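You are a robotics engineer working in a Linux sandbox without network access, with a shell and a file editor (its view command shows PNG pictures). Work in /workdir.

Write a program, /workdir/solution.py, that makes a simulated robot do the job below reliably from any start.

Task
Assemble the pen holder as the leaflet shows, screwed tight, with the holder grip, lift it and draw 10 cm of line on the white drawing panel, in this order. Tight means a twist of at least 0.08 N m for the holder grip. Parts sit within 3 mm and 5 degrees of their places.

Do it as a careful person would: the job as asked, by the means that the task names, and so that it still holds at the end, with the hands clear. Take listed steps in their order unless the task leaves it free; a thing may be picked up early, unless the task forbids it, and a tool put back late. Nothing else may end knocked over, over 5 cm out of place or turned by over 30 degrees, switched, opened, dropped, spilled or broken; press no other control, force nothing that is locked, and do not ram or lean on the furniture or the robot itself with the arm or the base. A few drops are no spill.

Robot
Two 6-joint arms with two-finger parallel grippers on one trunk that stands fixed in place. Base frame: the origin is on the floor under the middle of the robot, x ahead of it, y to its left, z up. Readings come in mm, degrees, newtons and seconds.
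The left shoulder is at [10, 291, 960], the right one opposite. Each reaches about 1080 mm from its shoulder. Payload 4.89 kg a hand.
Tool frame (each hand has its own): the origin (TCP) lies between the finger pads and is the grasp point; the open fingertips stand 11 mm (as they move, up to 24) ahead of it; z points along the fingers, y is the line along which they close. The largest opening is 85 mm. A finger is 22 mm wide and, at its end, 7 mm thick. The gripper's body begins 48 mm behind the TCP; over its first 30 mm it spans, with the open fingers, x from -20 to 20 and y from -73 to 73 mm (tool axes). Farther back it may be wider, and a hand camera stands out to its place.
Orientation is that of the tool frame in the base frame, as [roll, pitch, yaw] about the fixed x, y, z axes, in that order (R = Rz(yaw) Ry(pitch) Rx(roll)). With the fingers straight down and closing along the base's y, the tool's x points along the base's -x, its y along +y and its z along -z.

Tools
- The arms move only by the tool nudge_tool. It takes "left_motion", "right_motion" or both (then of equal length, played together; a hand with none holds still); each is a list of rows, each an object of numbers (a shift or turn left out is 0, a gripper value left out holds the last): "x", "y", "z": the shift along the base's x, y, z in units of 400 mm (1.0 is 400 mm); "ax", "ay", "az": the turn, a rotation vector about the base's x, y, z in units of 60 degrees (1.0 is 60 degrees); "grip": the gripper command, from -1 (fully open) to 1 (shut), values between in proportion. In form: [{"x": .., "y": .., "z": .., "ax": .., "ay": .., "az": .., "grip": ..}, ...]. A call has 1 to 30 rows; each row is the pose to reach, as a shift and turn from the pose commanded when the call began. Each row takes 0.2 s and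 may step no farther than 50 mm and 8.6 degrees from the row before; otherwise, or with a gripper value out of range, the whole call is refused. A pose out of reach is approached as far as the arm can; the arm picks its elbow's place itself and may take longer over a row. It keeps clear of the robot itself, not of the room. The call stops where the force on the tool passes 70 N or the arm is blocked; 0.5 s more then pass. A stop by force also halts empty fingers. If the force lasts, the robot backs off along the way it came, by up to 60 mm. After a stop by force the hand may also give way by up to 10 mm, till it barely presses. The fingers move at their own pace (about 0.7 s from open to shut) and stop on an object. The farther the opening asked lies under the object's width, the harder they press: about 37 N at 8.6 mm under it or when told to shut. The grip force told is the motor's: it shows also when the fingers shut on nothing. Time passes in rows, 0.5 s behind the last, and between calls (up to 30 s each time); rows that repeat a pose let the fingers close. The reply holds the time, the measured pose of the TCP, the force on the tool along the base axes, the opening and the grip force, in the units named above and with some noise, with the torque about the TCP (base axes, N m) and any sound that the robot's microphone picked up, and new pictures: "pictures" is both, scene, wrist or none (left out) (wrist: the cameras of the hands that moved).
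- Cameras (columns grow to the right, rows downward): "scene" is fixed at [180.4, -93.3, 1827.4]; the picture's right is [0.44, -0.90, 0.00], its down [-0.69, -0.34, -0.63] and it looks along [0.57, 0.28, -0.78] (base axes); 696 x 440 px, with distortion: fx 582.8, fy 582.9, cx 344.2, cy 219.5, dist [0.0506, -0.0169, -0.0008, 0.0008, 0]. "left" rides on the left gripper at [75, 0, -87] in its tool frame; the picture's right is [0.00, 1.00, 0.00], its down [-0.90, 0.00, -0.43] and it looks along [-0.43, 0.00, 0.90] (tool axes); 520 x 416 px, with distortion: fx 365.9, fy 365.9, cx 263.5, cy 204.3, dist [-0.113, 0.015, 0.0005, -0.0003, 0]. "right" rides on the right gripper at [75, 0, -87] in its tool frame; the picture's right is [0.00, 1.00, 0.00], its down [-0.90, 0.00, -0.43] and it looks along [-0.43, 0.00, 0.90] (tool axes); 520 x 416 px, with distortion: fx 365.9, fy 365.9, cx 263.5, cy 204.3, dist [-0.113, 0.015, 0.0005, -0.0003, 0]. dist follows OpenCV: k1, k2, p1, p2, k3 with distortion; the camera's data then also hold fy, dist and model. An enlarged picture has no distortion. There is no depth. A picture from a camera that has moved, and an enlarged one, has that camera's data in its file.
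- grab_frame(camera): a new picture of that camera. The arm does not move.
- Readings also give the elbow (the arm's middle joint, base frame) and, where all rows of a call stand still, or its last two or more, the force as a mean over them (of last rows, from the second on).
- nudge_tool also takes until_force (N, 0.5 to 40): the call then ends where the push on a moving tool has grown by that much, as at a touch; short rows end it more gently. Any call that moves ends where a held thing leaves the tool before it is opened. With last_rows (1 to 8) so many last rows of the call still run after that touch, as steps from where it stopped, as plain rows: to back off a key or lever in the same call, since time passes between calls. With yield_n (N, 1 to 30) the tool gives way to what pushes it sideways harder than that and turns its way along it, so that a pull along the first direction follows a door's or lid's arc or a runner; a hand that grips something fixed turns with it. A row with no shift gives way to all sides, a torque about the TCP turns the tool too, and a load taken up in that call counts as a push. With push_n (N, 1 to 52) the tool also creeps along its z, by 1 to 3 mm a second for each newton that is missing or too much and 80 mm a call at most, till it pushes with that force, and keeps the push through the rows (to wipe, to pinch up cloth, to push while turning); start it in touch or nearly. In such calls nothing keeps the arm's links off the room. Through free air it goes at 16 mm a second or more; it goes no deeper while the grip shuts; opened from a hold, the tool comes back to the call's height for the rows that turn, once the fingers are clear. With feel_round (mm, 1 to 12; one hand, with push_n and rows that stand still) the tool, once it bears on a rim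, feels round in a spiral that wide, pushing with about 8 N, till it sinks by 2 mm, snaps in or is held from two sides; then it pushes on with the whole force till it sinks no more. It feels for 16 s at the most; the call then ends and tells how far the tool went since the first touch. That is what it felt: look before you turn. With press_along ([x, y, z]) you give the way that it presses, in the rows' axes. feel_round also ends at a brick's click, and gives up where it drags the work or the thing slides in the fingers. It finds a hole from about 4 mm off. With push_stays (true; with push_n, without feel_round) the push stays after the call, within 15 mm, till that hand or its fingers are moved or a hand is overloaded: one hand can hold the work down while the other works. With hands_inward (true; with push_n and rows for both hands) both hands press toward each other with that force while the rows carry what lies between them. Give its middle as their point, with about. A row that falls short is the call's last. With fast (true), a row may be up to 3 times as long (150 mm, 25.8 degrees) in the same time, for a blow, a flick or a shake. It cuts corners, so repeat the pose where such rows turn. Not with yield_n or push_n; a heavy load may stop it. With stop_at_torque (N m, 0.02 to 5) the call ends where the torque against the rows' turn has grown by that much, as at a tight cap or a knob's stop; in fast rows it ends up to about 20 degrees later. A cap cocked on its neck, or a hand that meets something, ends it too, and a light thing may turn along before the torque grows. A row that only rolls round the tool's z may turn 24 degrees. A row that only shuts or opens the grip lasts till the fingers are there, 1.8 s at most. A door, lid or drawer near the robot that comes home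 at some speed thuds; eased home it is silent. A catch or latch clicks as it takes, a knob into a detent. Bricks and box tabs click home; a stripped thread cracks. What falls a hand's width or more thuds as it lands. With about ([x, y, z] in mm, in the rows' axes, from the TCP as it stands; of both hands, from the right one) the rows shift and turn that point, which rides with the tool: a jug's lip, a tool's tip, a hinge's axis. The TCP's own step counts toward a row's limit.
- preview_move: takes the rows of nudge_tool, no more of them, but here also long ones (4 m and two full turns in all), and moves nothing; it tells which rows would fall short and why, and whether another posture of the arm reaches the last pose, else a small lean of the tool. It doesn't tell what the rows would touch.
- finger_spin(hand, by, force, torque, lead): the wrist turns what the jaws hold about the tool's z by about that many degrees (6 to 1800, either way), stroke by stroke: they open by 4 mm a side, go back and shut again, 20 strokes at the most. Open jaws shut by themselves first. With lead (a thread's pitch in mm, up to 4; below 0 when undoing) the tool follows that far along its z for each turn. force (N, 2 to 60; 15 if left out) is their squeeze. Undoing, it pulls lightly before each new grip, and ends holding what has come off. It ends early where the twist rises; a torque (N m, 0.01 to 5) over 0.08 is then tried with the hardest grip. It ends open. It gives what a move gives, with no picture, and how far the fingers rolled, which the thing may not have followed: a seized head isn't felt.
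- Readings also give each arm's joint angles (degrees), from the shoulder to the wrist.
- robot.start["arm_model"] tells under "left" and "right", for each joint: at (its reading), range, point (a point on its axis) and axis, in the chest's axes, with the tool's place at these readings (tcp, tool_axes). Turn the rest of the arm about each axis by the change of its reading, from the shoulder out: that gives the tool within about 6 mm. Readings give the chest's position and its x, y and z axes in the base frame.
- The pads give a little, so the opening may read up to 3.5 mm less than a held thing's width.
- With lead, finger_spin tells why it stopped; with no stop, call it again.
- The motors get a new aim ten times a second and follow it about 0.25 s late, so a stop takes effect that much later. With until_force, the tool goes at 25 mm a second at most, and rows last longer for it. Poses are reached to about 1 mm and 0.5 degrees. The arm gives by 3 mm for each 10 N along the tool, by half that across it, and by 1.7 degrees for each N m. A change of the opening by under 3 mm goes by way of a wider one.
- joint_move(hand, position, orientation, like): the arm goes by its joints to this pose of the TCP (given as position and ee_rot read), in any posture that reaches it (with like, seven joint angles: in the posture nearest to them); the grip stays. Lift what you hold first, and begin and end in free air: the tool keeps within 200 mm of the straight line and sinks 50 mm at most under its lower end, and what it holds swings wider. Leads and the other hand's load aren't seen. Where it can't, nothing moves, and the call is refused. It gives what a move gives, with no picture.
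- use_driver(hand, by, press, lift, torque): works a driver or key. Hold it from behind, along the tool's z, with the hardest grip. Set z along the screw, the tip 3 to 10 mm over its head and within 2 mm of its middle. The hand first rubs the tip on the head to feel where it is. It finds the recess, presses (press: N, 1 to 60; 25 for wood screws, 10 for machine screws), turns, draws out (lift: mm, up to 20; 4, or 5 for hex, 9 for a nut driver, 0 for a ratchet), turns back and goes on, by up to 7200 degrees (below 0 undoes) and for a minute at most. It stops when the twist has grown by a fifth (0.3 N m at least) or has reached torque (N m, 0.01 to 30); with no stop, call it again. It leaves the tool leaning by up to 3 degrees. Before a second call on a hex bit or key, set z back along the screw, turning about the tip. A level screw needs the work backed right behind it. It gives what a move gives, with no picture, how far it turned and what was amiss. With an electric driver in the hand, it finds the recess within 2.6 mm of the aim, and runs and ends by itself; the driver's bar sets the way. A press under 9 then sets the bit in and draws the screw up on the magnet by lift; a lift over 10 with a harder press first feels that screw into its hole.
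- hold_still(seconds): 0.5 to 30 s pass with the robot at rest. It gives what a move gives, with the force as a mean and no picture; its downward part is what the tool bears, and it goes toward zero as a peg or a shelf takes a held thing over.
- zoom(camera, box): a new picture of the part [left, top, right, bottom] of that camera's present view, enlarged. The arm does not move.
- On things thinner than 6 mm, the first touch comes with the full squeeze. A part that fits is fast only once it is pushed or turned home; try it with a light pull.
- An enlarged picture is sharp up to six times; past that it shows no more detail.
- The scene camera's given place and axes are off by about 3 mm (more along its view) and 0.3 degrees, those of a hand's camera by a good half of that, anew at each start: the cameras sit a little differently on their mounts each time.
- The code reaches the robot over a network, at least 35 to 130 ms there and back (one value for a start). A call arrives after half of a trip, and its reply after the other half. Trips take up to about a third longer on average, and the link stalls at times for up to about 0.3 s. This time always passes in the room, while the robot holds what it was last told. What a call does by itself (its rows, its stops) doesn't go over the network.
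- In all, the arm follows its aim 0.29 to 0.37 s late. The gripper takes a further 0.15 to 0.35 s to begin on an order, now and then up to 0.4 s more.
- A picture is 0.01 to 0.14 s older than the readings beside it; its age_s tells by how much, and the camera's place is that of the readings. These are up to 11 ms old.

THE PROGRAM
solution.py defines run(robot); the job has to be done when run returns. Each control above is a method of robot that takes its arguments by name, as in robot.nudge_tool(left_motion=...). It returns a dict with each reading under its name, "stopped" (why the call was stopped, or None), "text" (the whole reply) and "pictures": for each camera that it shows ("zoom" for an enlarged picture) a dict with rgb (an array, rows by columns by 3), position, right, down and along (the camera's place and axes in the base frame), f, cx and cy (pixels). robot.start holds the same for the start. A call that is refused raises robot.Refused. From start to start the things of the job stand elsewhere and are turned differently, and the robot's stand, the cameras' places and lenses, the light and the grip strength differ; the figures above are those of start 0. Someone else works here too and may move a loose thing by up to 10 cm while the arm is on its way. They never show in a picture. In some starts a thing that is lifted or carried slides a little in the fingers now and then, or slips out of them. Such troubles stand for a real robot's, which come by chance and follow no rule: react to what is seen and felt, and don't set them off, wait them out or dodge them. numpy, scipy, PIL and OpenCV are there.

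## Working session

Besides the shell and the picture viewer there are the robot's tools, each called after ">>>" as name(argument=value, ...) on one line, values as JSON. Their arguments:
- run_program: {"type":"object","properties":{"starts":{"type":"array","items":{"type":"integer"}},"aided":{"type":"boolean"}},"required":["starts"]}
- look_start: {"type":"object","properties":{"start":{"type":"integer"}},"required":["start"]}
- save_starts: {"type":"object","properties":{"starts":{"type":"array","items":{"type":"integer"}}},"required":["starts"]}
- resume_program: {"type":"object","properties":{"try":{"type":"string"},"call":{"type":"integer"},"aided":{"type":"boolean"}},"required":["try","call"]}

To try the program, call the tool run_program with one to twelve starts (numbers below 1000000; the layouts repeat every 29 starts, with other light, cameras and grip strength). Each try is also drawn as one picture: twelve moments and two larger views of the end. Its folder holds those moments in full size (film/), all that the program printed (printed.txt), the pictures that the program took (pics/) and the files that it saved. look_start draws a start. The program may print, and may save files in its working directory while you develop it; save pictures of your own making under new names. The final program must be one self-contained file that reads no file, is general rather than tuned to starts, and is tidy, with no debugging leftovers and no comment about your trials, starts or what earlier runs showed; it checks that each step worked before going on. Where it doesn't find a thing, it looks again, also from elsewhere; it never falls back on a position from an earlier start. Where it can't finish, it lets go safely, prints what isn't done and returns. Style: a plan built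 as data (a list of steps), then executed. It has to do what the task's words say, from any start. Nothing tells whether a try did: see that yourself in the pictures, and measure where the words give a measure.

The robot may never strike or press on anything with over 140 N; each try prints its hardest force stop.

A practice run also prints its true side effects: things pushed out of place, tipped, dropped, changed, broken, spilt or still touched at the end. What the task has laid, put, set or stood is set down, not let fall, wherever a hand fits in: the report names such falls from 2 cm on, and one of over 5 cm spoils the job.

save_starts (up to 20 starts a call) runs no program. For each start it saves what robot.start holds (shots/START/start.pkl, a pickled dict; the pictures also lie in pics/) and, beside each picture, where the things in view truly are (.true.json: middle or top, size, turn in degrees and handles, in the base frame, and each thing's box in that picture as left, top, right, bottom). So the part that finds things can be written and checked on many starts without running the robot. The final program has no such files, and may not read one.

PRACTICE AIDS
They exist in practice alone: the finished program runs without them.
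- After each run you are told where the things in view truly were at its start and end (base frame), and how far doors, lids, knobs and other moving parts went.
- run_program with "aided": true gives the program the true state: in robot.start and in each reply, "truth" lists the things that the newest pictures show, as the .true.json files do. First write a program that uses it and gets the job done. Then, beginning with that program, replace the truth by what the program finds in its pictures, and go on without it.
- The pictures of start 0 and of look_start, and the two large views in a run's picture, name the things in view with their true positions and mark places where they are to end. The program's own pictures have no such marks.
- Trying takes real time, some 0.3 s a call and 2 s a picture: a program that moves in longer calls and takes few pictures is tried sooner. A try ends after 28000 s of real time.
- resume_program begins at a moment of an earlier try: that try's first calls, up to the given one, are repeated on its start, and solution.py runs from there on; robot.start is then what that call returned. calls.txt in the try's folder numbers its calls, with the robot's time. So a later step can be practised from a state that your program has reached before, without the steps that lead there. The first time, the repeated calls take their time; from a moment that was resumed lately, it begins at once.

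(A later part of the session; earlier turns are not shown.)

```bash
cd /workdir; cat src/30_vision.py src/35_find.py
```

```text
# ---------------------------------------------------------------- vision

def band(values, low, high, soft):
    return np.clip((values - low) / soft + 0.5, 0, 1) * np.clip((high - values) / soft + 0.5, 0, 1)


class View:
    """One enlarged picture, with the place of its camera and maps of its edges and colours."""

    def __init__(self, picture, camera, hand, balance):
        self.camera, self.hand = camera, hand
        self.focal, self.middle = picture["f"], np.array([picture["cx"], picture["cy"]])
        self.rgb = picture["rgb"].astype(np.float32)
        self.hsv = cv2.cvtColor(cv2.GaussianBlur(self.rgb, (0, 0), 0.7) * np.float32(balance), cv2.COLOR_RGB2HSV)
        self.maps = {"edge": self.thin_edges(), "rgb": self.rgb}

    def thin_edges(self):
        """One pixel wide edges, each as its doubled normal direction, with weak ones counting less."""
        smooth = cv2.GaussianBlur(np.sqrt(self.rgb + 8) * 24, (0, 0), 1.0)
        dx, dy = (cv2.Sobel(smooth, -1, *order, scale=1 / 8) for order in ((1, 0), (0, 1)))
        doubled = np.dstack([(dx * dx - dy * dy).mean(2), 2 * (dx * dy).mean(2)])
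        power = np.linalg.norm(doubled, axis=2)
        normal = np.arctan2(doubled[..., 1], doubled[..., 0]) / 2
        slope = [(8 * np.sqrt(power) * f(normal)).astype(np.int16) for f in (np.cos, np.sin)]
        ridge = cv2.Canny(*slope, 6, 12, L2gradient=True) > 0
        return doubled * (ridge / (power + 6.0))[..., None]

    def map(self, name, blur=0.0):
        """The map of the edges or of a colour, blurred by so many pixels."""
        if name not in self.maps:
            hue, saturation = COLOURS[name]
            self.maps[name] = band(self.hsv[..., 0], *hue) * band(self.hsv[..., 1], *saturation) * band(self.hsv[..., 2], 30, 999, 20)
        blur = 2 ** (round(2 * np.log2(max(blur, 0.9))) / 2)
        if (name, blur) not in self.maps:
            gain = blur * np.sqrt(2 * np.pi) if name == "edge" else 1
            self.maps[name, blur] = (cv2.GaussianBlur(self.maps[name], (0, 0), blur) * gain).astype(np.float32)
        return self.maps[name, blur]

    def pixels(self, points):
        local = (points - self.camera[0]) @ self.camera[1]
        return local[..., :2] / np.maximum(local[..., 2:], 1) * self.focal + self.middle

    def scale(self, point):
        """Pixels to a millimetre at a point."""
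        return self.focal / max((point - self.camera[0]) @ self.camera[1][:, 2], 1)

    def sample(self, name, points, blur=0.0):
        """A map's values at a two-dimensional array of points."""
        return cv2.remap(self.map(name, blur), self.pixels(points).astype(np.float32), None, cv2.INTER_LINEAR)

    def shows(self, points, bodies=()):
        """Which points lie in the picture, with neither the hand nor one of the bodies before them."""
        pixels = self.pixels(points)
        shown = ((pixels > 2) & (pixels < np.array(self.rgb.shape[1::-1]) - 3)).all(-1)
        sight = self.camera[0] - points[shown, None]
        near = points[shown, None] + unit(sight) * np.r_[0.8, 1.6, 2.5:40:2.5, 40:100:5.0][:, None]
        far = self.camera[0] - unit(sight) * np.minimum(np.arange(50, 130, 5.0)[:, None], np.linalg.norm(sight, axis=-1, keepdims=True) - 1)
        clear = self.hand.distance(far).min(1, initial=1) > -0.25
        for body in (self.hand, *bodies):
            clear &= body.distance(near).min(1, initial=1) > -0.25
        shown[shown] = clear
        return shown


class Outline:
    """What some views should show of a body; it rates poses near the body's own."""

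    def __init__(self, body, views, hiders=()):
        self.body, self.edges, self.patches = body, [], []
        p, R = body.pose
        for view in views:
            eye = (view.camera[0] - p) @ R
            lines = [line for piece in body.pieces for line in piece.edges(eye)]
            points, steps = np.vstack([(l[1:] + l[:-1]) / 2 for l in lines]), np.vstack([np.diff(l, axis=0) for l in lines])
            shown = view.shows(p + points @ R.T, [body, *hiders])
            points, steps = points[shown], steps[shown]
            run = view.pixels(p + (points + steps / 2) @ R.T) - view.pixels(p + (points - steps / 2) @ R.T)
            doubled = 2 * np.arctan2(run[:, 0], -run[:, 1])
            if len(points):
                self.edges.append((view, points, np.stack([np.cos(doubled), np.sin(doubled)], -1),
                                   np.linalg.norm(run, axis=1) / view.scale(p)))
            for piece in body.pieces:
                if piece.colour:
                    points, normals = piece.skin()
                    areas = (normals * unit(eye - points)).sum(1)
                    points, areas = points[areas > 0], areas[areas > 0]
                    shown = view.shows(p + points @ R.T, [body, *hiders])
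                    if shown.any():
                        self.patches.append((view, points[shown], piece.colour, areas[shown]))
        self.length = sum(lengths.sum() for *_, lengths in self.edges)
        self.area = sum(areas.sum() for *_, areas in self.patches)

    def rate(self, positions, rotations, blur):
        """For each pose, the share of its edges that are found and the share of its surface that has the right colour."""
        edge, colour = np.zeros((2, len(positions)))
        for view, points, normals, lengths in self.edges:
            found = view.sample("edge", positions[:, None] + points @ rotations.swapaxes(-1, -2), blur * view.scale(self.body.pose[0]))
            edge += np.clip((found * normals).sum(-1), -0.3, 1.0) @ lengths
        for view, points, name, areas in self.patches:
            colour += view.sample(name, positions[:, None] + points @ rotations.swapaxes(-1, -2), blur * view.scale(self.body.pose[0]) / 2) @ areas
        return edge / (self.length + 15), colour / (self.area + 20)


@dataclass
class Match:
    """A body as fitted to pictures, with the shares of its edges and of its colour that were found."""
    body: Body
    edge: float
    colour: float

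    @property
    def merit(self):
        return self.edge + COLOUR_WEIGHT * self.colour


def fit(body, views, spread, pivot=None, hiders=(), blurs=(2.0, 1.0, 0.5, 0.25)):
    """Move a body till it matches the views, by about so many mm along and degrees about the pivot's axes."""
    pivot = pivot or (body.pose[0], np.eye(3))
    offset, attitude = compose(inverse(pivot), body.pose)
    spread, random = np.array(spread, float), np.random.default_rng(0)
    mean, covariance = np.zeros(6), np.eye(6)

    def poses(draws):
        turns = Rotation.from_rotvec(draws[:, 3:] * spread[3:], degrees=True).as_matrix()
        return pivot[0] + (draws[:, :3] * spread[:3] + turns @ offset) @ pivot[1].T, pivot[1] @ turns @ attitude

    for blur in blurs:
        outline = Outline(body, views, hiders)
        for _ in range(4):
            draws = random.multivariate_normal(mean, covariance, 240)
            edge, colour = outline.rate(*poses(draws), blur)
            best = draws[np.argsort(edge + COLOUR_WEIGHT * colour - 0.004 * (draws ** 2).sum(1))[-24:]]
            covariance = 0.8 * (best - mean).T @ (best - mean) / len(best) + 0.2 * covariance
            mean = best.mean(0)
        positions, rotations = poses(mean[None])
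        body = replace(body, pose=(positions[0], rotations[0]))
    edge, colour = Outline(body, views, hiders).rate(positions, rotations, 0.5)
    return Match(body, edge[0], colour[0])


def search(pieces, middle, colour, attitudes, spots, views, blur, keep=4):
    """The most likely poses of a body that has its middle at one of the spots."""
    tint = [np.concatenate([view.sample(colour, batch[None], 3 * blur * view.scale(spots.mean(0)))[0]
                            for batch in np.array_split(spots, len(spots) // 20000 + 1)]) for view in views]
    spots = spots[(np.min(tint, 0) > 0.05) & (np.mean(tint, 0) > 0.2)]
    tiles, found = np.unique(np.floor(spots / (45 * blur)), axis=0, return_inverse=True)[1].ravel(), []
    for tile in np.unique(tiles):
        here = []
        for R in attitudes:
            positions = spots[tiles == tile] - R @ middle
            edge, tone = Outline(Body(pieces, (positions.mean(0), R)), views).rate(positions, R[None], blur)
            best = np.argmax(edge + COLOUR_WEIGHT * tone)
            here.append(Match(Body(pieces, (positions[best], R)), edge[best], tone[best]))
        found += sorted(here, key=lambda match: -match.merit)[:4]
    return [match.body for match in sorted(found, key=lambda match: -match.merit)[:keep]]


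def best_of(matches):
    return max(matches, key=lambda match: match.merit, default=Match(None, 0.0, 0.0))


def around(point, reach, step):
    return point + grid(np.arange(-reach, reach + 1, step), np.arange(-reach, reach + 1, step), [0.0])


# ---------------------------------------------------------------- finding things

def find_barrel(views):
    spots = grid(np.arange(450, 1000, 4.0), np.arange(-350, 450, 4.0), np.arange(900, 1080, 8.0))
    bodies = search(BARREL, -45 * UP, "blue", [np.eye(3)], spots, views, 3.0)
    return best_of(fit(body, views, [3, 3, 8, 0, 0, 0], blurs=(3, 1.5, 1)) for body in bodies)


def find_slab(pieces, yaws, views, near, reach):
    """The best match for a flat thing that lies at the height of a point and within reach of it."""
    bodies = search(pieces, 0 * UP, pieces[0].colour, [turn("z", yaw) for yaw in yaws], around(near, reach, 5.0), views, 5.0)
    return best_of(fit(body, views, [5, 5, 0, 0, 0, 5], blurs=(4, 2, 1)) for body in bodies)


def find_board(views, near, reach):
    slab = find_slab(BOARD[:1], range(0, 90, 10), views, near, reach)
    return best_of(fit(Body(BOARD, compose(slab.body.pose, (0 * UP, turn("z", yaw)))), views, [1.5, 1.5, 0, 0, 0, 1], blurs=(1, 0.5))
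                   for yaw in range(0, 360, 90) if slab.body)


def find_panel(view, mouth):
    panel = find_slab(PANEL, range(0, 180, 6), [view], mouth + (PANEL_HEIGHT - MOUTH_HEIGHT) * UP, 400)
    return panel.body if panel.edge > 0.4 else None


def fit_resting(part, pose, views, hiders):
    """Fit a part, keeping the height and the side on which it rests."""
    wide = max(1.0, part.length / 40)
    return fit(Body(part.pieces, pose), views, [2 * wide, 2 * wide, wide / 2, 0, 0, 7], (placed(pose, part.middle), np.eye(3)),
               hiders, (1.5 * wide, 0.7 * wide, 0.35))


def fit_alone(body, view, hiders):
    """Rate a body in one view, allowing for the play in that camera's place."""
    return fit(body, [view], [0.7, 0.7, 0.3, 0, 0, 1], hiders=hiders, blurs=(0.7, 0.3))


def refine(part, pose, views, hiders):
    """A part as it rests, or as tipped out of that if the views, each by itself, match clearly better so."""
    rolls = (0, 45) if part is FALLEN else (0,)
    flat = best_of(fit_resting(part, part.turned(pose, turn("z", roll)), views, hiders) for roll in rolls).body
    tipped = fit(flat, views, [1.5, 1.5, 3, 9, 9, 3], (placed(flat.pose, part.middle), np.eye(3)), hiders, (1.5, 1.0, 0.7, 0.35)).body
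    if angle_between(tipped.pose[1][:, 2], flat.pose[1][:, 2]) < 150 / part.length:
        return flat
    gain = np.mean([fit_alone(tipped, view, hiders).merit - fit_alone(flat, view, hiders).merit for view in views])
    return tipped if gain > 0.05 else flat


def overlaps(body, others, depth):
    """Whether a body would sink so deep into one of the others."""
    points = placed(body.pose, np.vstack([piece.skin()[0] for piece in body.pieces]))
    return any((other.distance(points) < -depth).mean() > 0.08 for other in others)


def find_part(part, views, floor, others):
    """Matches for a part that stands or lies on one of the floor's points beside the other bodies, best first."""
    standing = part.length / 2, [turn("z", yaw) for yaw in range(0, 90 if part.square else 1, 15)]
    lying = (14.0 if part is FALLEN else part.width / 2,
             [turn("z", yaw) @ turn("y", 90) for yaw in (range(0, 180, 15) if part.reversible else range(0, 360, 10))])
    matches = []
    for height, attitudes in [standing] * (part is not FALLEN) + [lying] * (part is not GRIP):
        bodies = search(part.pieces, part.middle, part.colour, attitudes, floor + height * UP, views, max(1.0, part.length / 30), 40)
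        bodies = [body for body in bodies if not (part is SPACER and overlaps(body, others, 1.2))]
        middles = [placed(body.pose, part.middle) for body in bodies]
        distinct = [body for k, body in enumerate(bodies) if all(np.linalg.norm(middles[k] - other) > 5 for other in middles[:k])]
        matches += [fit_resting(part, body.pose, views, others) for body in distinct[:4]]
    return sorted(matches, key=lambda match: -match.merit)


def borne_out(body, view, hiders, edge):
    """Whether one view by itself shows a body at its pose, with at least that share of its edges."""
    match = fit_alone(body, view, hiders)
    return match.edge > edge and match.colour > 0.35


def screw_side_up(pose, view, hiders):
    """The grip's pose with z through its screw head, if the view shows that or the threaded hole opposite it; else None."""
    for rotation in [turn("x", angle) for angle in (0, 90, 180, 270)] + [turn("y", angle) for angle in (90, 270)]:
        face = GRIP.turned(pose, rotation)
        rings = placed(face, np.array([ring(radius, GRIP.length + 0.3) for radius in (3.0, 6.3, 10.3)]))
        if unit(view.camera[0] - rings[0, 0]) @ face[1][:, 2] > 0.4 and view.shows(rings[1], hiders).all():
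            head, hole, plain = np.median(view.sample("rgb", rings), 1)
            if np.linalg.norm(hole - plain) > 0.3 * np.linalg.norm(plain):
                return GRIP.turned(face, turn("y", 180))
            if np.linalg.norm(head - plain) > 0.2 * np.linalg.norm(plain):
                return face
    return None


def sunk_part(mouth, view):
    """What lies topmost down in the shade of the barrel, seen from above: the refill is an even disc, the spacer a light ring."""
    outer, inner = np.median(view.sample("rgb", mouth + np.array([ring(4.3, -25), ring(1.0, -25)])), 1)
    if outer[1] < 0.5 * inner[1] or outer.max() > 0.6 * view.rgb.max():
        return None
    return REFILL if outer[1] < 1.17 * inner[1] else SPACER


def free_lane(panel, view):
    """The ends of a line along the panel that runs over the cleanest paper, as near to the robot as that allows."""
    lanes = []
    for across, along in grid(np.arange(-60, 61, 15.0), np.arange(-50, 51, 25.0)):
        strip = grid(across + np.arange(-10, 10.1, 0.5), along + np.arange(-12, LINE_LENGTH + 12) - LINE_LENGTH / 2, [0.0])
        shade = view.sample("rgb", placed(panel.pose, strip)[None])[0, :, 1]
        ends = placed(panel.pose, np.array([[across, along + sign * LINE_LENGTH / 2, 0] for sign in (-1, 1)]))
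        lanes.append((np.sum(shade < 0.8 * np.median(shade)) + ends[0, 0] / 10 + abs(along + 30) / 10, ends[np.argsort(ends[:, 1])]))
    return min(lanes, key=lambda lane: lane[0])[1]


def drawn_length(ends, view):
    """The longest unbroken stretch of ink that a view shows near a line."""
    along = unit(ends[1] - ends[0])
    steps, aside = np.arange(-10, LINE_LENGTH + 10.0), np.arange(-9, 9.1, 0.25)
    shade = view.sample("rgb", ends[0] + steps[:, None, None] * along + aside[:, None] * np.cross(UP, along))[..., 1]
    inked = shade.min(1) < 0.85 * np.median(shade, 1)
    return max((len(list(run)) - 1 for ink, run in itertools.groupby(inked) if ink), default=0)
```

```bash
cd /workdir; cat src/40_cell.py
```

```text
# ---------------------------------------------------------------- holds

@dataclass
class Hold:
    """How a hand holds a part: the part's pose in the tool frame, and whether a leaning hand has its camera on top."""
    part: Part
    pose: tuple
    camera_up: bool = False

    @property
    def tilt(self):
        """The fingers' lean from straight down when the part is upright."""
        return angle_between(self.pose[1][:, 2], -UP)

    def fits(self, opening):
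        return opening > self.part.width - 3.6

    def hand_for(self, point, heading):
        """The hand's pose that stands the part upright on a point."""
        R = lean(heading, 0, self.camera_up)
        R = swing(R @ self.pose[1][:, 2], UP) @ R
        return point - R @ self.pose[0], R

    def free_length(self):
        """How far the part can go into the barrel before the fingers meet its rim."""
        points = placed(inverse(self.pose), pad(self.part.width))
        return points[np.hypot(points[:, 0], points[:, 1]) < self.part.width * 0.71, 2].min(initial=self.part.length)

    def bearing_length(self):
        """The length along which the pads bear on the part."""
        points = placed(inverse(self.pose), pad(self.part.width))
        heights = points[(np.abs(points[:, 0]) < 0.5) & (points[:, 2] < self.part.length), 2]
        return np.ptp(heights) if len(heights) else 0.0

    def stand_off(self):
        """Where the part has to hang, from the barrel's mouth at heading 0, for the hand's camera to see both."""
        rim, options = ring(8.3, 0), []
        for short, height in ((32, 12), (45, 12), (0, 22), (-15, 22), (60, 12), (-15, 35)):
            hand = self.hand_for(np.array([-short, 0, height]), 0)
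            eye, axes = compose(hand, (CAMERA_AT, CAMERA_AXES))
            rays = rim + np.linspace(0, 0.7, 50)[:, None, None] * (eye - rim)
            hiders = Body(gripper(self.part.width), hand), Body(self.part.pieces, compose(hand, self.pose))
            seen = (np.min([body.distance(rays) for body in hiders], (0, 1)) > 1) & (unit(rim - eye) @ axes[:, 2] > 0.9)
            options.append((seen.sum(), np.array([-short, 0, height])))
        return max(options, key=lambda option: option[0])[1]


def working_grasps(part, pose):
    """The grasps with which a part can be stood upright, each as its drawback, the hand's pose and the hold."""
    liked_tilt, liked_camera = (0, False) if part is HOLDER else (33, True)
    tilts = [tilt for tilt in TILTS if tilt >= 45 or part is not FALLEN]
    ways_up = [part.turned(pose, turn("y", over)) for over in (0, 180)[:1 + part.reversible]]
    for tilt, camera_up, beyond in itertools.product(tilts, (True, False), {10.0, part.depth}):
        hand = lean(0, tilt, camera_up)
        across = np.array([beyond - (pad(part.width) @ hand[0]).max(), 0, 0])
        grasp = (across + (part.free - Hold(part, inverse((across, hand))).free_length()) * UP, hand)
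        contact = Hold(part, inverse(grasp)).bearing_length()
        drawback = 3 * max(0, 7 - contact) + 10 - beyond + abs(tilt - liked_tilt) / 3 + 15 * (camera_up != liked_camera)
        for way_up, spin in itertools.product(ways_up if contact > 4 else (), range(0, 360, 90 if part.square else 10)):
            spun = compose((0 * UP, turn("z", spin)), grasp)
            yield drawback, compose(way_up, spun), Hold(part, inverse(spun), camera_up)


def passing_grasps(part, pose):
    """The grasps that serve to move a part aside. A small round part may be taken askew, as it swings into line."""
    handle, axes = placed(pose, part.handle), pose[1]
    lying = abs(axes[2, 2]) < 0.7
    for tilt, camera_up, aside in itertools.product((0, 15, 30, 45), (True, False), (0, 5, -5)):
        hand = lean(bearing(axes[:, 2 if lying else 0]), tilt, camera_up)
        points = pad(part.width) @ hand.T
        level = points[np.abs(points[:, 2] - points[:, 2].min() - part.depth) < 0.5].mean(0)
        grasp = (aside * unit(hand[:, 0] * [1, 1, 0]) + part.width / 2 * hand[:, 1] - level, hand)
        for spin in range(0, 360, 10 if part.reversible else 90 if part is GRIP else 180):
            pick = compose((handle, turn("z", spin)), grasp)
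            swung = compose((handle, turn("z", spin * part.reversible)), (pose[0] - handle, axes))
            askew = abs(np.sin(np.radians(spin))) * (lying and part.reversible)
            yield 25 * askew + 2 * abs(aside) + tilt / 5, pick, Hold(part, compose(inverse(pick), swung), camera_up)


def shortfall(margin, wanted):
    """The cost of having less room than wanted; forbidding where there is none."""
    return max(0.0, wanted - margin) * 2 + (1000 if margin < 0 else 0)


@dataclass
class Grasp:
    """A planned grasp. Its heading is that for the part's use; it has none if it only serves to lay the part down better."""
    cost: float = 1000.0
    arm: Arm = None
    pick: tuple = None
    opening: float = None
    hold: Hold = None
    heading: float = None


# ---------------------------------------------------------------- the cell

class Cell:
    """The two arms, what they have seen so far, and moves that keep clear of it."""

    def __init__(self, robot):
        readings = dict(robot.start)
        self.right, self.left = Arm(robot, "right", readings), Arm(robot, "left", readings)
        self.homes = {self.right: (np.array([480.0, -150, 1270]), lean(15, 25, False)),
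                      self.left: (np.array([480.0, 200, 1270]), lean(-15, 25, False))}
        self.fixtures = self.barrel = self.board = self.panel = self.topmost = self.holder = self.lane = None
        self.waiting, self.loose, self.left_at = [REFILL, GRIP, WEIGHT, SPACER], {}, {}

    @property
    def mouth(self):
        return self.barrel.pose[0]

    @property
    def table(self):
        return self.mouth[2] - MOUTH_HEIGHT

    def move_barrel(self, barrel):
        """Take on a new fit of the barrel. The heights of the table and of the flat things on it go by its mouth."""
        rise, self.barrel = barrel.pose[0][2] - self.mouth[2], barrel
        self.board, self.panel = (body and replace(body, pose=raised(body.pose, rise)) for body in (self.board, self.panel))

    def other(self, arm):
        return self.left if arm is self.right else self.right

    def seat(self, part):
        return self.mouth + part.seat * UP

    def supports(self):
        """The table and the flat things on it."""
        return [body for body in (Body(STAND, self.barrel.pose), self.board, self.panel) if body]

    def bodies(self, but=None):
        """All that is known to stand on the table, less a part."""
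        parts = [Body(part.pieces, pose) for part, pose in self.loose.items() if part is not but]
        return self.supports() + parts + ([] if but in (HOLDER, FALLEN) else [self.barrel])

    def mounted(self):
        """What sticks out of the barrel's mouth."""
        return [] if WEIGHT in self.waiting else [Body(WEIGHT.pieces, (self.seat(WEIGHT), np.eye(3)))]

    def floor(self, near, part):
        """Points of the table round a place, close enough to find a part on, lifted onto the flat things that cover them."""
        points = around(np.array([*near[:2], self.table]), SEARCH_REACH, max(1.5, part.length / 30))
        for height in (PANEL_HEIGHT, STAND_HEIGHT, BOARD_HEIGHT):
            raised_points = points * [1, 1, 0] + (self.table + height) * UP
            covered = np.min([body.distance(raised_points - 2.5 * UP) for body in self.supports()], 0) < 0.5
            points[covered] = raised_points[covered]
        return points

    def gap(self, arm, pose):
        """How many mm an arm at a pose keeps from the other one."""
        other = self.other(arm)
        here, there = (links(each.kinematics.solve(at)[2]) for each, at in ((arm, pose), (other, other.aim)))
        return (np.linalg.norm(here[:, None] - there, axis=2) - LINK_RADII[:, None] - LINK_RADII).min()

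    def margin(self, arm, pose):
        """How many mm an arm has to spare at a pose, as to its reach, its joints, the fixtures and the other arm."""
        joints, slack, corners = arm.kinematics.solve(pose)
        travel = np.delete(np.minimum(joints - arm.kinematics.range[:, 0], arm.kinematics.range[:, 1] - joints), 2)
        return min(slack - 15, 4 * (travel.min() - 2), 3 * (55 - abs(joints[5] - 90)), self.gap(arm, pose),
                   (self.fixtures.distance(links(corners)) - LINK_RADII)[:9].min())

    def room(self, points, but=None):
        """How far some points keep from all that stands on the table."""
        return min(body.distance(points).min() for body in self.bodies(but))

    def route(self, arm, goal):
        """The poses of a way to a goal that passes over everything on the table."""
        hanging = [piece.hull() for piece in (*gripper(arm.opening), CAMERA)]
        if arm.hold:
            hanging += [placed(arm.hold.pose, piece.skin()[0]) for piece in arm.hold.part.pieces]
        drop = max(-(np.vstack(hanging) @ R[2]).min() for _, R in arm.line(arm.aim, goal) + [arm.aim])
        level = self.mouth[2] + drop + (-62 if arm.hold and arm.hold.part in (HOLDER, FALLEN) else 32)
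        start, end, home = (raised(pose, max(0.0, level - pose[0][2])) for pose in (arm.aim, goal, self.homes[arm]))
        routes = []
        for stops in ([arm.aim, start, end, goal], [arm.aim, start, home, end, goal]):
            routes.append([pose for a, b in zip(stops, stops[1:]) for pose in arm.line(a, b)] + [goal])
            if min(self.margin(arm, pose) for pose in routes[-1]) > -5:
                break
        return max(routes, key=lambda poses: min(self.margin(arm, pose) for pose in poses))

    def travel(self, arm, goal):
        """Go to a pose; if the other arm is in the way, both draw back first."""
        route = self.route(arm, goal)
        if goal is not self.homes[arm] and min(self.gap(arm, pose) for pose in route) < 5:
            self.park_both()
            route = self.route(arm, goal)
        if not arm.follow(route):
            raise Mishap(f"the {arm.side} arm did not get through: {arm.readings['stopped'] or 'it fell short'}")

    def park(self, arm):
        if np.linalg.norm(arm.aim[0] - self.homes[arm][0]) > 10:
            self.travel(arm, self.homes[arm])

    def park_both(self):
        """Take both hands home, first the one that has the clearer way."""
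        for arm in sorted(self.homes, key=lambda arm: -min(self.gap(arm, pose) for pose in self.route(arm, self.homes[arm]))):
            self.park(arm)

    def look_at(self, arm, point, reach, side=0.0, back=5.0, distance=290.0):
        """Take a picture of a point from above, so many degrees to one side of the arm's way there and back along it."""
        heading, options = arm.heading_to(point), []
        for more, yaw, camera_up in itertools.product((0, 10, 20, 30), (-45, -25, 10, 25, 45), (True, False)):
            sight = -turn("z", heading) @ turn("x", -side) @ turn("y", -back - more) @ UP
            R = lean(heading + yaw, 17, camera_up)
            R = swing(R @ CAMERA_AXES @ [0, -0.12, 1], sight) @ R
            pose = (point - distance * sight - R @ CAMERA_AT, R)
            options.append((more + abs(arm.roll(pose) - arm.roll(arm.aim)) / 15 + shortfall(self.margin(arm, pose), 15), pose))
        cost, pose = min(options, key=lambda option: option[0])
        if cost < 1000:
            self.travel(arm, pose)
        return arm.look(point, reach)

    def watch_mouth(self, arm, heading):
        """Bring a camera to look at the barrel's mouth from the side, as nearly along a heading as it can."""
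        options = []
        for off, rise in itertools.product((0, 10, -10, 20, -20, 35, -35), (8, 16)):
            R = lean(heading + off, 64.5 - rise, False)
            pose = (self.mouth + 5 * UP - R @ (260 * CAMERA_AXES[:, 2] + CAMERA_AT), R)
            options.append((abs(off) + rise + shortfall(self.margin(arm, pose), 10), pose))
        goal = min(options, key=lambda option: option[0])[1]
        if np.linalg.norm(goal[0] - arm.aim[0]) > 50 or angle_between(goal[1][:, 0], arm.aim[1][:, 0]) > 25:
            self.travel(arm, goal)

    def peer_in(self):
        """Pictures of the barrel's mouth from straight above and from the side."""
        heading = self.right.heading_to(self.mouth) + 10
        R = lean(heading, 35)
        self.watch_mouth(self.left, heading - 90)
        self.travel(self.right, (self.mouth + 195 * UP - R @ CAMERA_AT, R))
        return [self.right.look(self.mouth, 26), self.left.look(self.mouth + 5 * UP, 34)]

    def best_heading(self, arm, hold, points, headings=None):
        """What speaks against the best heading for standing a held part on each of the points, and that heading."""
        direct, bulk = arm.heading_to(points[0]), np.vstack([piece.hull() for piece in (*gripper(0)[-2:], CAMERA)])
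        options = []
        for heading in direct + np.arange(-60, 61, 10) if headings is None else headings:
            hands = [hold.hand_for(point, heading) for point in points]
            margin = min(self.margin(arm, hand) for hand in hands)
            if margin > 0 and hold.tilt > 40:
                margin = min(margin, self.room(np.vstack([placed(hand, bulk) for hand in hands]), hold.part))
            options.append((abs((heading - direct + 170) % 360 - 180) / 5 + shortfall(margin, 15), heading))
        return min(options)

    def best_rest(self, arm, hold):
        """What speaks against the best way to set a held part down on the free front of the table, and the hand's pose for it."""
        part, (foot, axes) = hold.part, hold.pose
        spots = [np.array([*self.mouth[:2] + (-215, aside), self.table]) for aside in (-40, 60, -140)]
        spot = max(spots, key=lambda spot: min(90.0, self.room(spot + 14 * UP + ring(30, 0), part)))
        handy = unit(UP + 0.6 * unit(((self.left if part in (HOLDER, FALLEN) else self.right).kinematics.base - spot) * [1, 1, 0]))
        plumb = axes[:, 2] if abs(axes[1, 2]) < 0.7 else axes[:, 0]
        hull = np.vstack([piece.hull() for piece in (*gripper(part.width), CAMERA)])
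        skin = placed(hold.pose, np.vstack([piece.skin()[0] for piece in part.pieces]))
        options = []
        for down in (sign * way for sign in (1, -1) for way in (plumb, unit(np.cross(plumb, [0, 1, 0])))):
            level = swing(turn("y", 180) @ down, -UP) @ turn("y", 180)
            fall = max(0.0, (skin @ level[2]).min() - (hull @ level[2]).min() + 1)
            height = fall - (skin @ level[2]).min()
            risk = 4 * fall + 300 * (abs(down @ axes[:, 2]) > 0.7 and not part.stands)
            for yaw in range(0, 360 if down[2] > 0.3 else 0, 15):
                R = turn("z", yaw) @ level
                hand = (spot + height * UP - R @ (foot + axes @ part.middle) * [1, 1, 0], R)
                awkward = min(angle_between(sign * R @ axes[:, 2], handy) for sign in (1, -1)[:1 + part.reversible])
                margin = min(self.margin(arm, raised(hand, up)) for up in (0, 150))
                options.append((risk + awkward / 2 + shortfall(margin, 25), hand))
        return min(options, key=lambda option: option[0])

    def plan_grasp(self, arm, part, pose, goals=None):
        """The best grasp on a part for standing it on the goal points; without these, for laying it down better."""
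        skin = placed(pose, np.vstack([piece.skin()[0] for piece in part.pieces]))
        skin = skin[np.linalg.norm(skin - placed(pose, part.handle), axis=1) < 22]
        options = [(drawback + shortfall(min(self.margin(arm, raised(pick, up)) for up in (0, HOVER, 150)), 15), pick, hold)
                   for drawback, pick, hold in (working_grasps if goals else passing_grasps)(part, pose) if pick[1][2, 2] < -0.5]
        best, uses = Grasp(), {}
        for cost, pick, hold in sorted(options, key=lambda option: option[0]):
            if cost > best.cost:
                break
            key = np.round(placed(hold.pose, np.array([0 * UP, 100 * UP]))).astype(int).tobytes()
            if key not in uses:
                uses[key] = self.best_heading(arm, hold, goals) if goals else (self.best_rest(arm, hold)[0], None)
            effort, heading = uses[key]
            cost += effort + (abs(arm.roll(pick) - arm.roll(hold.hand_for(goals[0], heading))) / 15 if goals else 0)
            opening = max(part.width, 2 * np.abs((skin - pick[0]) @ pick[1][:, 1]).max()) + JAW_ROOM
            if cost < best.cost:
                hull = placed(pick, np.vstack([piece.hull() for piece in (*gripper(opening), CAMERA)]))
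                cost += shortfall(4 * self.room(hull + np.array([0, 8, 16, 30, 45, 60, 90, 120])[:, None, None] * UP, part), 16)
            if cost < best.cost:
                best = Grasp(cost, arm, pick, opening, hold, heading)
        return best
```

```bash
cd /workdir; cat src/50_look.py src/55_handle.py
```

```text
# ---------------------------------------------------------------- looking

def survey(cell):
    """Find the barrel and the parts board with both hand cameras, from further places if need be."""
    arms = (cell.left, cell.right)
    for shift in LOOKOUTS:
        for arm in arms:
            lookout = (cell.homes[arm][0] + shift, cell.homes[arm][1])
            if cell.barrel:
                cell.travel(arm, lookout)
            else:
                arm.move(lookout, rest=1, opening=FULL_OPENING)
                arm.calibrate()
        views = [arm.look() for arm in arms]
        barrel = find_barrel(views)
        if barrel.merit > 0.6:
            board = find_board(views, barrel.body.pose[0] + (BOARD_HEIGHT - MOUTH_HEIGHT) * UP, 400)
            if board.merit > 0.65:
                cell.barrel, cell.board = barrel.body, board.body
                cell.fixtures = cell.fixtures or Body(FIXTURES, barrel.body.pose)
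                cell.panel = find_panel(views[0], cell.mouth)
                return
    raise Mishap("the barrel and the parts board are not to be seen")


def sight_mouth(cell, views, hiders=()):
    """Fit the barrel anew in two views, and bring the second camera in line with the first."""
    above, beside = views
    both = fit(cell.barrel, views, [2.5, 2.5, 1.5, 0, 0, 0], hiders=hiders)
    if both.edge < 0.55:
        return False
    cell.move_barrel(fit(both.body, [above], [0.7, 0.7, 0, 0, 0, 0], hiders=hiders, blurs=(0.5, 0.25)).body)
    seen = fit(cell.barrel, [beside], [0.7, 0.5, 0, 0, 0, 0], (cell.mouth, beside.camera[1]), hiders, (0.5, 0.25)).body
    beside.camera = (beside.camera[0] + cell.mouth - seen.pose[0], beside.camera[1])
    return True


def sight_on_barrel(cell, part):
    """The pose of a part that is in or on the barrel, or of the holder in its stand; None if it is not there."""
    above, beside = views = cell.peer_in()
    if part in (REFILL, SPACER) and (sunk := sunk_part(cell.mouth, above)):
        return (cell.seat(part), np.eye(3)) if part in (sunk, REFILL) else None
    hiders = [] if part is HOLDER else [cell.barrel]
    guesses = [Body(part.pieces, (cell.mouth + (top - part.length) * UP, turn("z", yaw)))
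               for top in (6, 17, 27, 37) for yaw in range(0, 90 if part.square else 1, 30)]
    matches = [fit(guess, views, [1.5, 1.5, 3, 2, 2, 12], (cell.mouth, np.eye(3)), hiders) for guess in guesses]
    match = best_of(match for match in matches if match.body.pose[0][2] + part.length > cell.mouth[2] + 2.5)
    return match.body.pose if match.body and borne_out(match.body, beside, hiders, 0.4 if part.square else 0.22) else None


def seated(cell, part, pose):
    """Whether a part, if it was seen, sits in its place; the grip may be screwed down further."""
    if pose is None:
        return False
    excess = pose[0][2] - cell.seat(part)[2]
    if not part.square:
        return abs(excess) < 5
    return angle_between(pose[1][:, 2], UP) < 4 and -2.5 - THREAD_LENGTH * (part is GRIP) < excess < 2.5


def confirm(cell, arm, part, views, floor):
    """The pose of a part, if the views show it on that floor and enlarged pictures from two sides bear this out."""
    others, reach, edge = cell.bodies(but=part), 12 + part.length * 0.6, 0.42 if part is FALLEN else 0.52
    for match in find_part(part, views, floor, others)[:5]:
        if match.merit < 0.5:
            break
        middle = placed(match.body.pose, part.middle)
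        close = arm.look(middle, reach)
        if not borne_out(refine(part, match.body.pose, [*views, close], others), close, others, edge):
            continue
        for side, back in OBLIQUES:
            oblique = cell.look_at(arm, middle, reach, side, back)
            body = refine(part, match.body.pose, [*views, close, oblique], others)
            if part is SPACER and overlaps(body, others, 2.5):
                break
            if all(borne_out(body, view, others, edge) for view in (close, oblique)):
                if part is not GRIP:
                    return body.pose
                if pose := screw_side_up(body.pose, close, others) or screw_side_up(body.pose, oblique, others):
                    return pose
    return None


def note_neighbours(cell, part, views, spot):
    """Bring up to date where the other loose parts stand round a spot."""
    others = [other for other in cell.waiting if other is not part]
    cell.loose = {other: pose for other, pose in cell.loose.items()
                  if other in others and np.abs(pose[0] - spot)[:2].max() > SEARCH_REACH}
    for other in others:
        if other not in cell.loose:
            match = best_of(find_part(other, views, cell.floor(spot, other), cell.bodies()))
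            if match.edge > (0.45 if other is SPACER else 0.3) and match.colour > 0.55:
                cell.loose[other] = match.body.pose


def locate(cell, part, attempt):
    """Find a part: first where it was left, then on the board, then all over the table."""
    likely = cell.left_at.get(part.name, cell.board.pose[0])
    spots = cell.mouth + grid([-270, -90, 90], [-360, -180, 0, 180], [0])
    spots = [likely, likely, cell.board.pose[0], *sorted(spots, key=lambda spot: np.linalg.norm(spot - likely))]
    for number, spot in enumerate(spots):
        spot = np.array([*spot[:2], cell.table + 25])
        arm = cell.left if spot[1] > cell.mouth[1] + (-60 if part is FALLEN else 60) else cell.right
        if np.linalg.norm((cell.other(arm).aim[0] - spot)[:2]) < 230:
            cell.park(cell.other(arm))
        views = [cell.look_at(arm, spot, SEARCH_REACH + part.length / 4, side) for side in SIDES[(attempt + number) % len(SIDES)]]
        if np.linalg.norm(spot - cell.board.pose[0]) < 110:
            board = find_board(views, cell.board.pose[0], 120)
            cell.board = board.body if board.merit > 0.65 else cell.board
        note_neighbours(cell, part, views, spot)
        if pose := confirm(cell, arm, part, views, cell.floor(spot, part)):
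            return pose
    raise Mishap(f"the {part.name} is not to be seen")


def sight_hold(arm, views):
    """Fit the held part between the fingers, allowing for its having slid, swivelled or rolled there."""
    part, hand = arm.hold.part, arm.pose
    pose = compose(hand, arm.hold.pose)
    across = unit(np.cross(hand[1][:, 1], pose[1][:, 2]))
    pivot = (placed(pose, part.handle), np.column_stack([across, hand[1][:, 1], np.cross(across, hand[1][:, 1])]))
    starts = [(np.eye(3), 1.5, 3, 1.5), (np.eye(3), 5, 14, 4)]
    starts += [(turn("y", angle), 3, 5, 2) for angle in (-24, -12, 12, 24) if part.stands]
    starts += [(turn("z", angle), 3, 5, 2) for angle in (-30, 30) if part is FALLEN]
    matches = []
    for rotation, slide, swivel, blur in starts:
        guess = Body(part.pieces, compose(compose(pivot, (0 * UP, rotation)), compose(inverse(pivot), pose)))
        spread = [slide, 0.4, slide, 0.6, swivel, 12 if part is FALLEN else 0.6]
        matches.append(fit(guess, views, spread, pivot, [arm.hand], np.geomspace(blur, 0.25, 5)))
    match = best_of(matches)
    if match.edge < 0.4:
        raise Mishap(f"the {part.name} does not sit in the fingers as it should")
    arm.hold.pose = compose(inverse(hand), match.body.pose)


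def sight_panel(cell):
    """Find the drawing panel from above, and give that view."""
    arm = cell.left
    for shift in LOOKOUTS:
        if cell.panel:
            view = cell.look_at(arm, cell.panel.pose[0], 150, distance=360)
            panel = fit(cell.panel, [view], [4, 4, 0, 0, 0, 1.5], blurs=(4, 2, 0.8))
            if panel.edge > 0.5:
                cell.panel = panel.body
                return view
        cell.travel(arm, (cell.homes[arm][0] + shift, cell.homes[arm][1]))
        cell.panel = find_panel(arm.look(), cell.mouth)
    raise Mishap("the drawing panel is not to be seen")


def line_is_drawn(cell):
    length = drawn_length(cell.lane, cell.look_at(cell.left, cell.lane.mean(0), 85))
    print(f"The line measures {length} mm.")
    return length > LINE_NEEDED


# ---------------------------------------------------------------- handling

def pick_up(cell, grasp, pose):
    """Look once more at a part that lies at a pose, grasp it and lift it."""
    arm, hold, part = grasp.arm, grasp.hold, grasp.hold.part
    cell.travel(arm, raised(grasp.pick, HOVER))
    handle = placed(pose, part.handle)
    view = arm.look(handle, 20 + part.length / 4)
    seen = fit(Body(part.pieces, pose), [view], [1.5, 1.5, 0, 0, 0, 2], (handle, np.eye(3)), cell.bodies(but=part))
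    cell.left_at[part.name] = handle
    if seen.edge < 0.38:
        raise Mishap(f"the {part.name} is no longer where it was seen")
    pick = compose(seen.body.pose, compose(inverse(pose), grasp.pick))
    arm.grip(grasp.opening)
    if not (arm.move(raised(pick, 30), step=20) and arm.settle(raised(pick, 30), within=0.7)):
        raise Mishap(f"the way to the {part.name} is blocked")
    if not arm.move(raised(arm.aim, pick[0][2] - arm.pose[0][2]), step=5, rest=1, until_force=6):
        if arm.pose[0][2] > pick[0][2] + 2.5:
            raise Mishap(f"the fingers met something beside the {part.name}")
        arm.move(raised(arm.aim, 1.0))
    arm.grip(0)
    if not hold.fits(arm.opening) or arm.opening > grasp.opening - JAW_ROOM + 2.5:
        raise Mishap(f"the fingers did not get hold of the {part.name}")
    slip = (pick[0] - arm.pose[0]) @ arm.pose[1]
    arm.hold = replace(hold, pose=(hold.pose[0] + slip * [1, 0, 1], hold.pose[1]))
    if not arm.move(raised(arm.aim, 50), step=15):
        raise Mishap(f"the {part.name} does not come free")


def let_go(arm):
    """Open the fingers just far enough to pass the part, draw them up, and open them wide."""
    room = 40.0 if arm.hold and arm.hold.part is FALLEN else JAW_ROOM
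    arm.hold = None
    arm.grip(min(arm.opening + room, FULL_OPENING))
    arm.move(raised(arm.aim, 50), step=20)
    arm.grip(FULL_OPENING)


def set_down(cell, arm):
    """Lay the held part on the free front of the table."""
    cell.park(cell.other(arm))
    hand = cell.best_rest(arm, arm.hold)[1]
    cell.travel(arm, raised(hand, 30))
    arm.move(raised(hand, -1), step=4, rest=1, until_force=4)
    cell.left_at[arm.hold.part.name] = placed(compose(arm.pose, arm.hold.pose), arm.hold.part.middle)
    let_go(arm)


def take(cell, arm, part, goals, attempt, pose=None):
    """Pick up a part so that it can be stood on the goal points, laying it down better first if need be.

    Gives the heading at which to bring it there."""
    for _ in range(4):
        pose = pose or locate(cell, part, attempt)
        grasp = cell.plan_grasp(arm, part, pose, goals)
        if grasp.cost > 70:
            cell.park(cell.other(arm))
            grasp = cell.plan_grasp(arm, part, pose, goals)
        if grasp.cost > 90 and part is not HOLDER:
            cell.park(arm)
            grasp = min(grasp, *(cell.plan_grasp(hand, part, pose) for hand in (arm, cell.other(arm))), key=lambda plan: plan.cost)
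        if grasp.arm is None:
            raise Mishap(f"no hand can get at the {part.name}")
        pick_up(cell, grasp, pose)
        if grasp.heading is not None:
            return grasp.heading
        set_down(cell, grasp.arm)
        pose = None
    raise Mishap(f"the {part.name} does not come to lie well")


def line_up(cell, heading):
    """Hold the part upright beside the mouth, and measure both in the same two pictures. Gives the heading to go on with."""
    arm, part = cell.right, cell.right.hold.part
    for _ in range(4):
        if cell.margin(arm, arm.hold.hand_for(cell.mouth, heading)) < 0:
            heading = cell.best_heading(arm, arm.hold, [cell.mouth, cell.mouth + 40 * UP])[1]
        cell.watch_mouth(cell.left, heading - 90)
        short = cell.mouth + turn("z", heading) @ arm.hold.stand_off()
        goal = arm.hold.hand_for(short, heading)
        if np.linalg.norm(goal[0] - arm.aim[0]) > 60:
            cell.travel(arm, goal)
        else:
            arm.move(goal, step=15, rest=1)
        between, reach = (short + cell.mouth) / 2, 22 + np.linalg.norm(short - cell.mouth) / 2
        views = [arm.look(between + min(part.length, 60) / 2 * UP, reach), cell.left.look(between + 6 * UP, reach)]
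        if not sight_mouth(cell, views, [*cell.mounted(), arm.hand, Body(part.pieces, compose(arm.pose, arm.hold.pose))]):
            survey(cell)
            continue
        sight_hold(arm, views)
        foot, attitude = compose(arm.pose, arm.hold.pose)
        if angle_between(attitude[:, 2], UP) < 4 and np.linalg.norm(foot - short) < 6:
            return heading
    raise Mishap(f"the {part.name} cannot be lined up with the barrel")


def lower_in(cell, heading):
    """Lower the held part into the mouth; where it meets the rim, try again a little aside."""
    arm, part = cell.right, cell.right.hold.part
    for attempt in range(8):
        afresh = attempt in (0, 2, 5)
        if afresh:
            heading = line_up(cell, heading)
        depth = 2 - part.seat if part is GRIP else min(arm.hold.free_length() - 0.5, -part.seat)
        enough = -1.8 - part.seat if part is GRIP else min(max(depth - 2, 1.5), 40)
        if depth < 2:
            raise Mishap(f"too little of the {part.name} stands out of the fingers")
        aside = 0.8 * turn("z", 144 * attempt)[:, 0] * (not afresh)
        arm.settle(arm.hold.hand_for(cell.mouth + aside + (8 if part is GRIP else 3) * UP, heading))
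        foot = compose(arm.pose, arm.hold.pose)[0]
        arm.move(raised(arm.aim, cell.mouth[2] - depth - foot[2]), step=4, rest=1, until_force=5)
        reached = cell.mouth[2] - compose(arm.pose, arm.hold.pose)[0][2]
        if reached > enough:
            return
        arm.move(raised(arm.aim, reached + 10), step=10)
    raise Mishap(f"the {part.name} does not go onto the barrel")


def plan_strokes(cell, arm):
    """The least tilt at which an arm can turn the grip by over a quarter, with the lowest and highest heading for that."""
    direct, hub = arm.heading_to(cell.mouth), cell.mouth + 25 * UP
    for tilt in (0, 12, 20, 28, 36):
        def clear(heading):
            return all(cell.margin(arm, (hub + height * UP, lean(heading, tilt, False))) > 3 for height in (0, 45))

        low, high = (list(itertools.takewhile(clear, direct + sign * np.arange(0, 145, 5))) for sign in (-1, 1))
        if low and high[-1] - low[-1] >= 100:
            return tilt, low[-1], high[-1]
    raise Failed("no arm can turn the grip")


def tighten(arm, wrench, heading, low, rest):
    """Turn on in small steps till the twist stands at the tight mark. Gives the heading reached, and whether it does."""
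    for heading in np.arange(heading, max(heading - 24, low - 4), -1.5):
        arm.move(wrench(heading), rest=2)
        if arm.torque[2] - rest > TIGHT:
            return heading, True
    return heading, False


def turn_grip(cell, pose):
    """Turn the grip clockwise, stroke by stroke, till it is tight. True if it has become so."""
    arm = cell.left
    cell.watch_mouth(cell.right, cell.right.heading_to(cell.mouth) + 10)
    tilt, low, high = plan_strokes(cell, arm)
    yaw, foot, turned, tight = bearing(pose[1][:, 0]), pose[0][2], 0.0, False
    start = high - (high - yaw) % 90

    def wrench(heading, sinking=True):
        height = max(foot - sinking * (start - heading) / 360 * THREAD_PITCH, cell.seat(GRIP)[2] - THREAD_LENGTH)
        return np.array([*cell.mouth[:2], height + 9 + fingertip(GRIP.width) * np.cos(np.radians(tilt))]), lean(heading, tilt, False)

    cell.travel(arm, raised(wrench(start), 45))
    arm.grip(GRIP.width * 2.1)
    arm.move(wrench(start), step=5, until_force=6)
    while not tight and turned < 6 * 360:
        arm.settle(wrench(start), within=0.7)
        arm.grip(GRIP.width - 3)
        if abs(arm.opening - GRIP.width) > 3:
            raise Mishap("the fingers did not get hold of the grip")
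        rest, headings = arm.torque[2], np.linspace(start, low, int((start - low) / 5) + 2)
        yaw = low
        if not arm.follow([wrench(heading) for heading in headings[1:]], stop_at_torque=0.1):
            yaw = min(np.arange(start, low, -0.5), key=lambda heading: np.abs(wrench(heading)[1] - arm.aim[1]).sum())
            yaw, tight = tighten(arm, wrench, yaw, low, rest)
        arm.grip(GRIP.width * 2.1)
        turned, foot = turned + start - yaw, foot - (start - yaw) / 360 * THREAD_PITCH
        start = high - (high - yaw) % 90
        if not tight:
            arm.follow([wrench(heading, False) for heading in np.linspace(yaw, start, int(abs(start - yaw) / 8) + 2)[1:]])
    let_go(arm)
    return tight


def stand_holder(cell):
    """Put the held holder into its stand. Held by its grip, it goes in with its square collar turned as it sat there."""
    arm, seat = cell.left, cell.seat(HOLDER)
    near_enough = 3.0 if arm.hold.part is HOLDER else 12.0

    def hand_for(height, twist):
        askew = bearing(cell.holder[1][:, 0]) - bearing(compose(arm.hold.hand_for(seat, 0), arm.hold.pose)[1][:, 0])
        headings = askew + twist + np.arange(0, 360, 90) if arm.hold.part is HOLDER else None
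        return arm.hold.hand_for(seat + height * UP, cell.best_heading(arm, arm.hold, [seat, seat + 70 * UP], headings)[1])

    def short():
        return compose(arm.pose, arm.hold.pose)[0][2] - seat[2]

    cell.watch_mouth(cell.right, cell.right.heading_to(cell.mouth) + 10)
    for tries_left, twist in reversed(list(enumerate((1.5, -1, 4, 1.5)))):
        cell.travel(arm, hand_for(72, twist))
        sight_hold(arm, [arm.look(seat + 150 * UP, 55), cell.right.look(seat + 130 * UP, 85)])
        arm.move(hand_for(72, twist))
        arm.settle(hand_for(58, twist))
        arm.move(raised(arm.aim, -59), step=4, rest=1, until_force=7)
        if near_enough < short() < 45:
            arm.follow([arm.aim] * 3, push_n=8, feel_round=2.5, press_along=[0, 0, -1])
        if short() < (near_enough if tries_left else 30):
            return let_go(arm)
    raise Mishap("the holder does not go back into its stand")


def find_holder(cell, attempt):
    """The pose of the holder in its stand. If it has fallen, it is stood there first."""
    for _ in range(3):
        if pose := sight_on_barrel(cell, HOLDER):
            return pose
        cell.park_both()
        take(cell, cell.left, FALLEN, [cell.seat(HOLDER), cell.seat(HOLDER) + 70 * UP], attempt)
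        stand_holder(cell)
    raise Mishap("the holder does not stay in its stand")


def take_holder(cell, pose, points, attempt):
    """Lift the holder from its stand by its grip, for standing it on the points. Gives the heading for that."""
    cell.watch_mouth(cell.right, cell.right.heading_to(cell.mouth) + 10)
    return take(cell, cell.left, HOLDER, [*points, cell.seat(HOLDER), cell.seat(HOLDER) + 70 * UP], attempt, pose)
```

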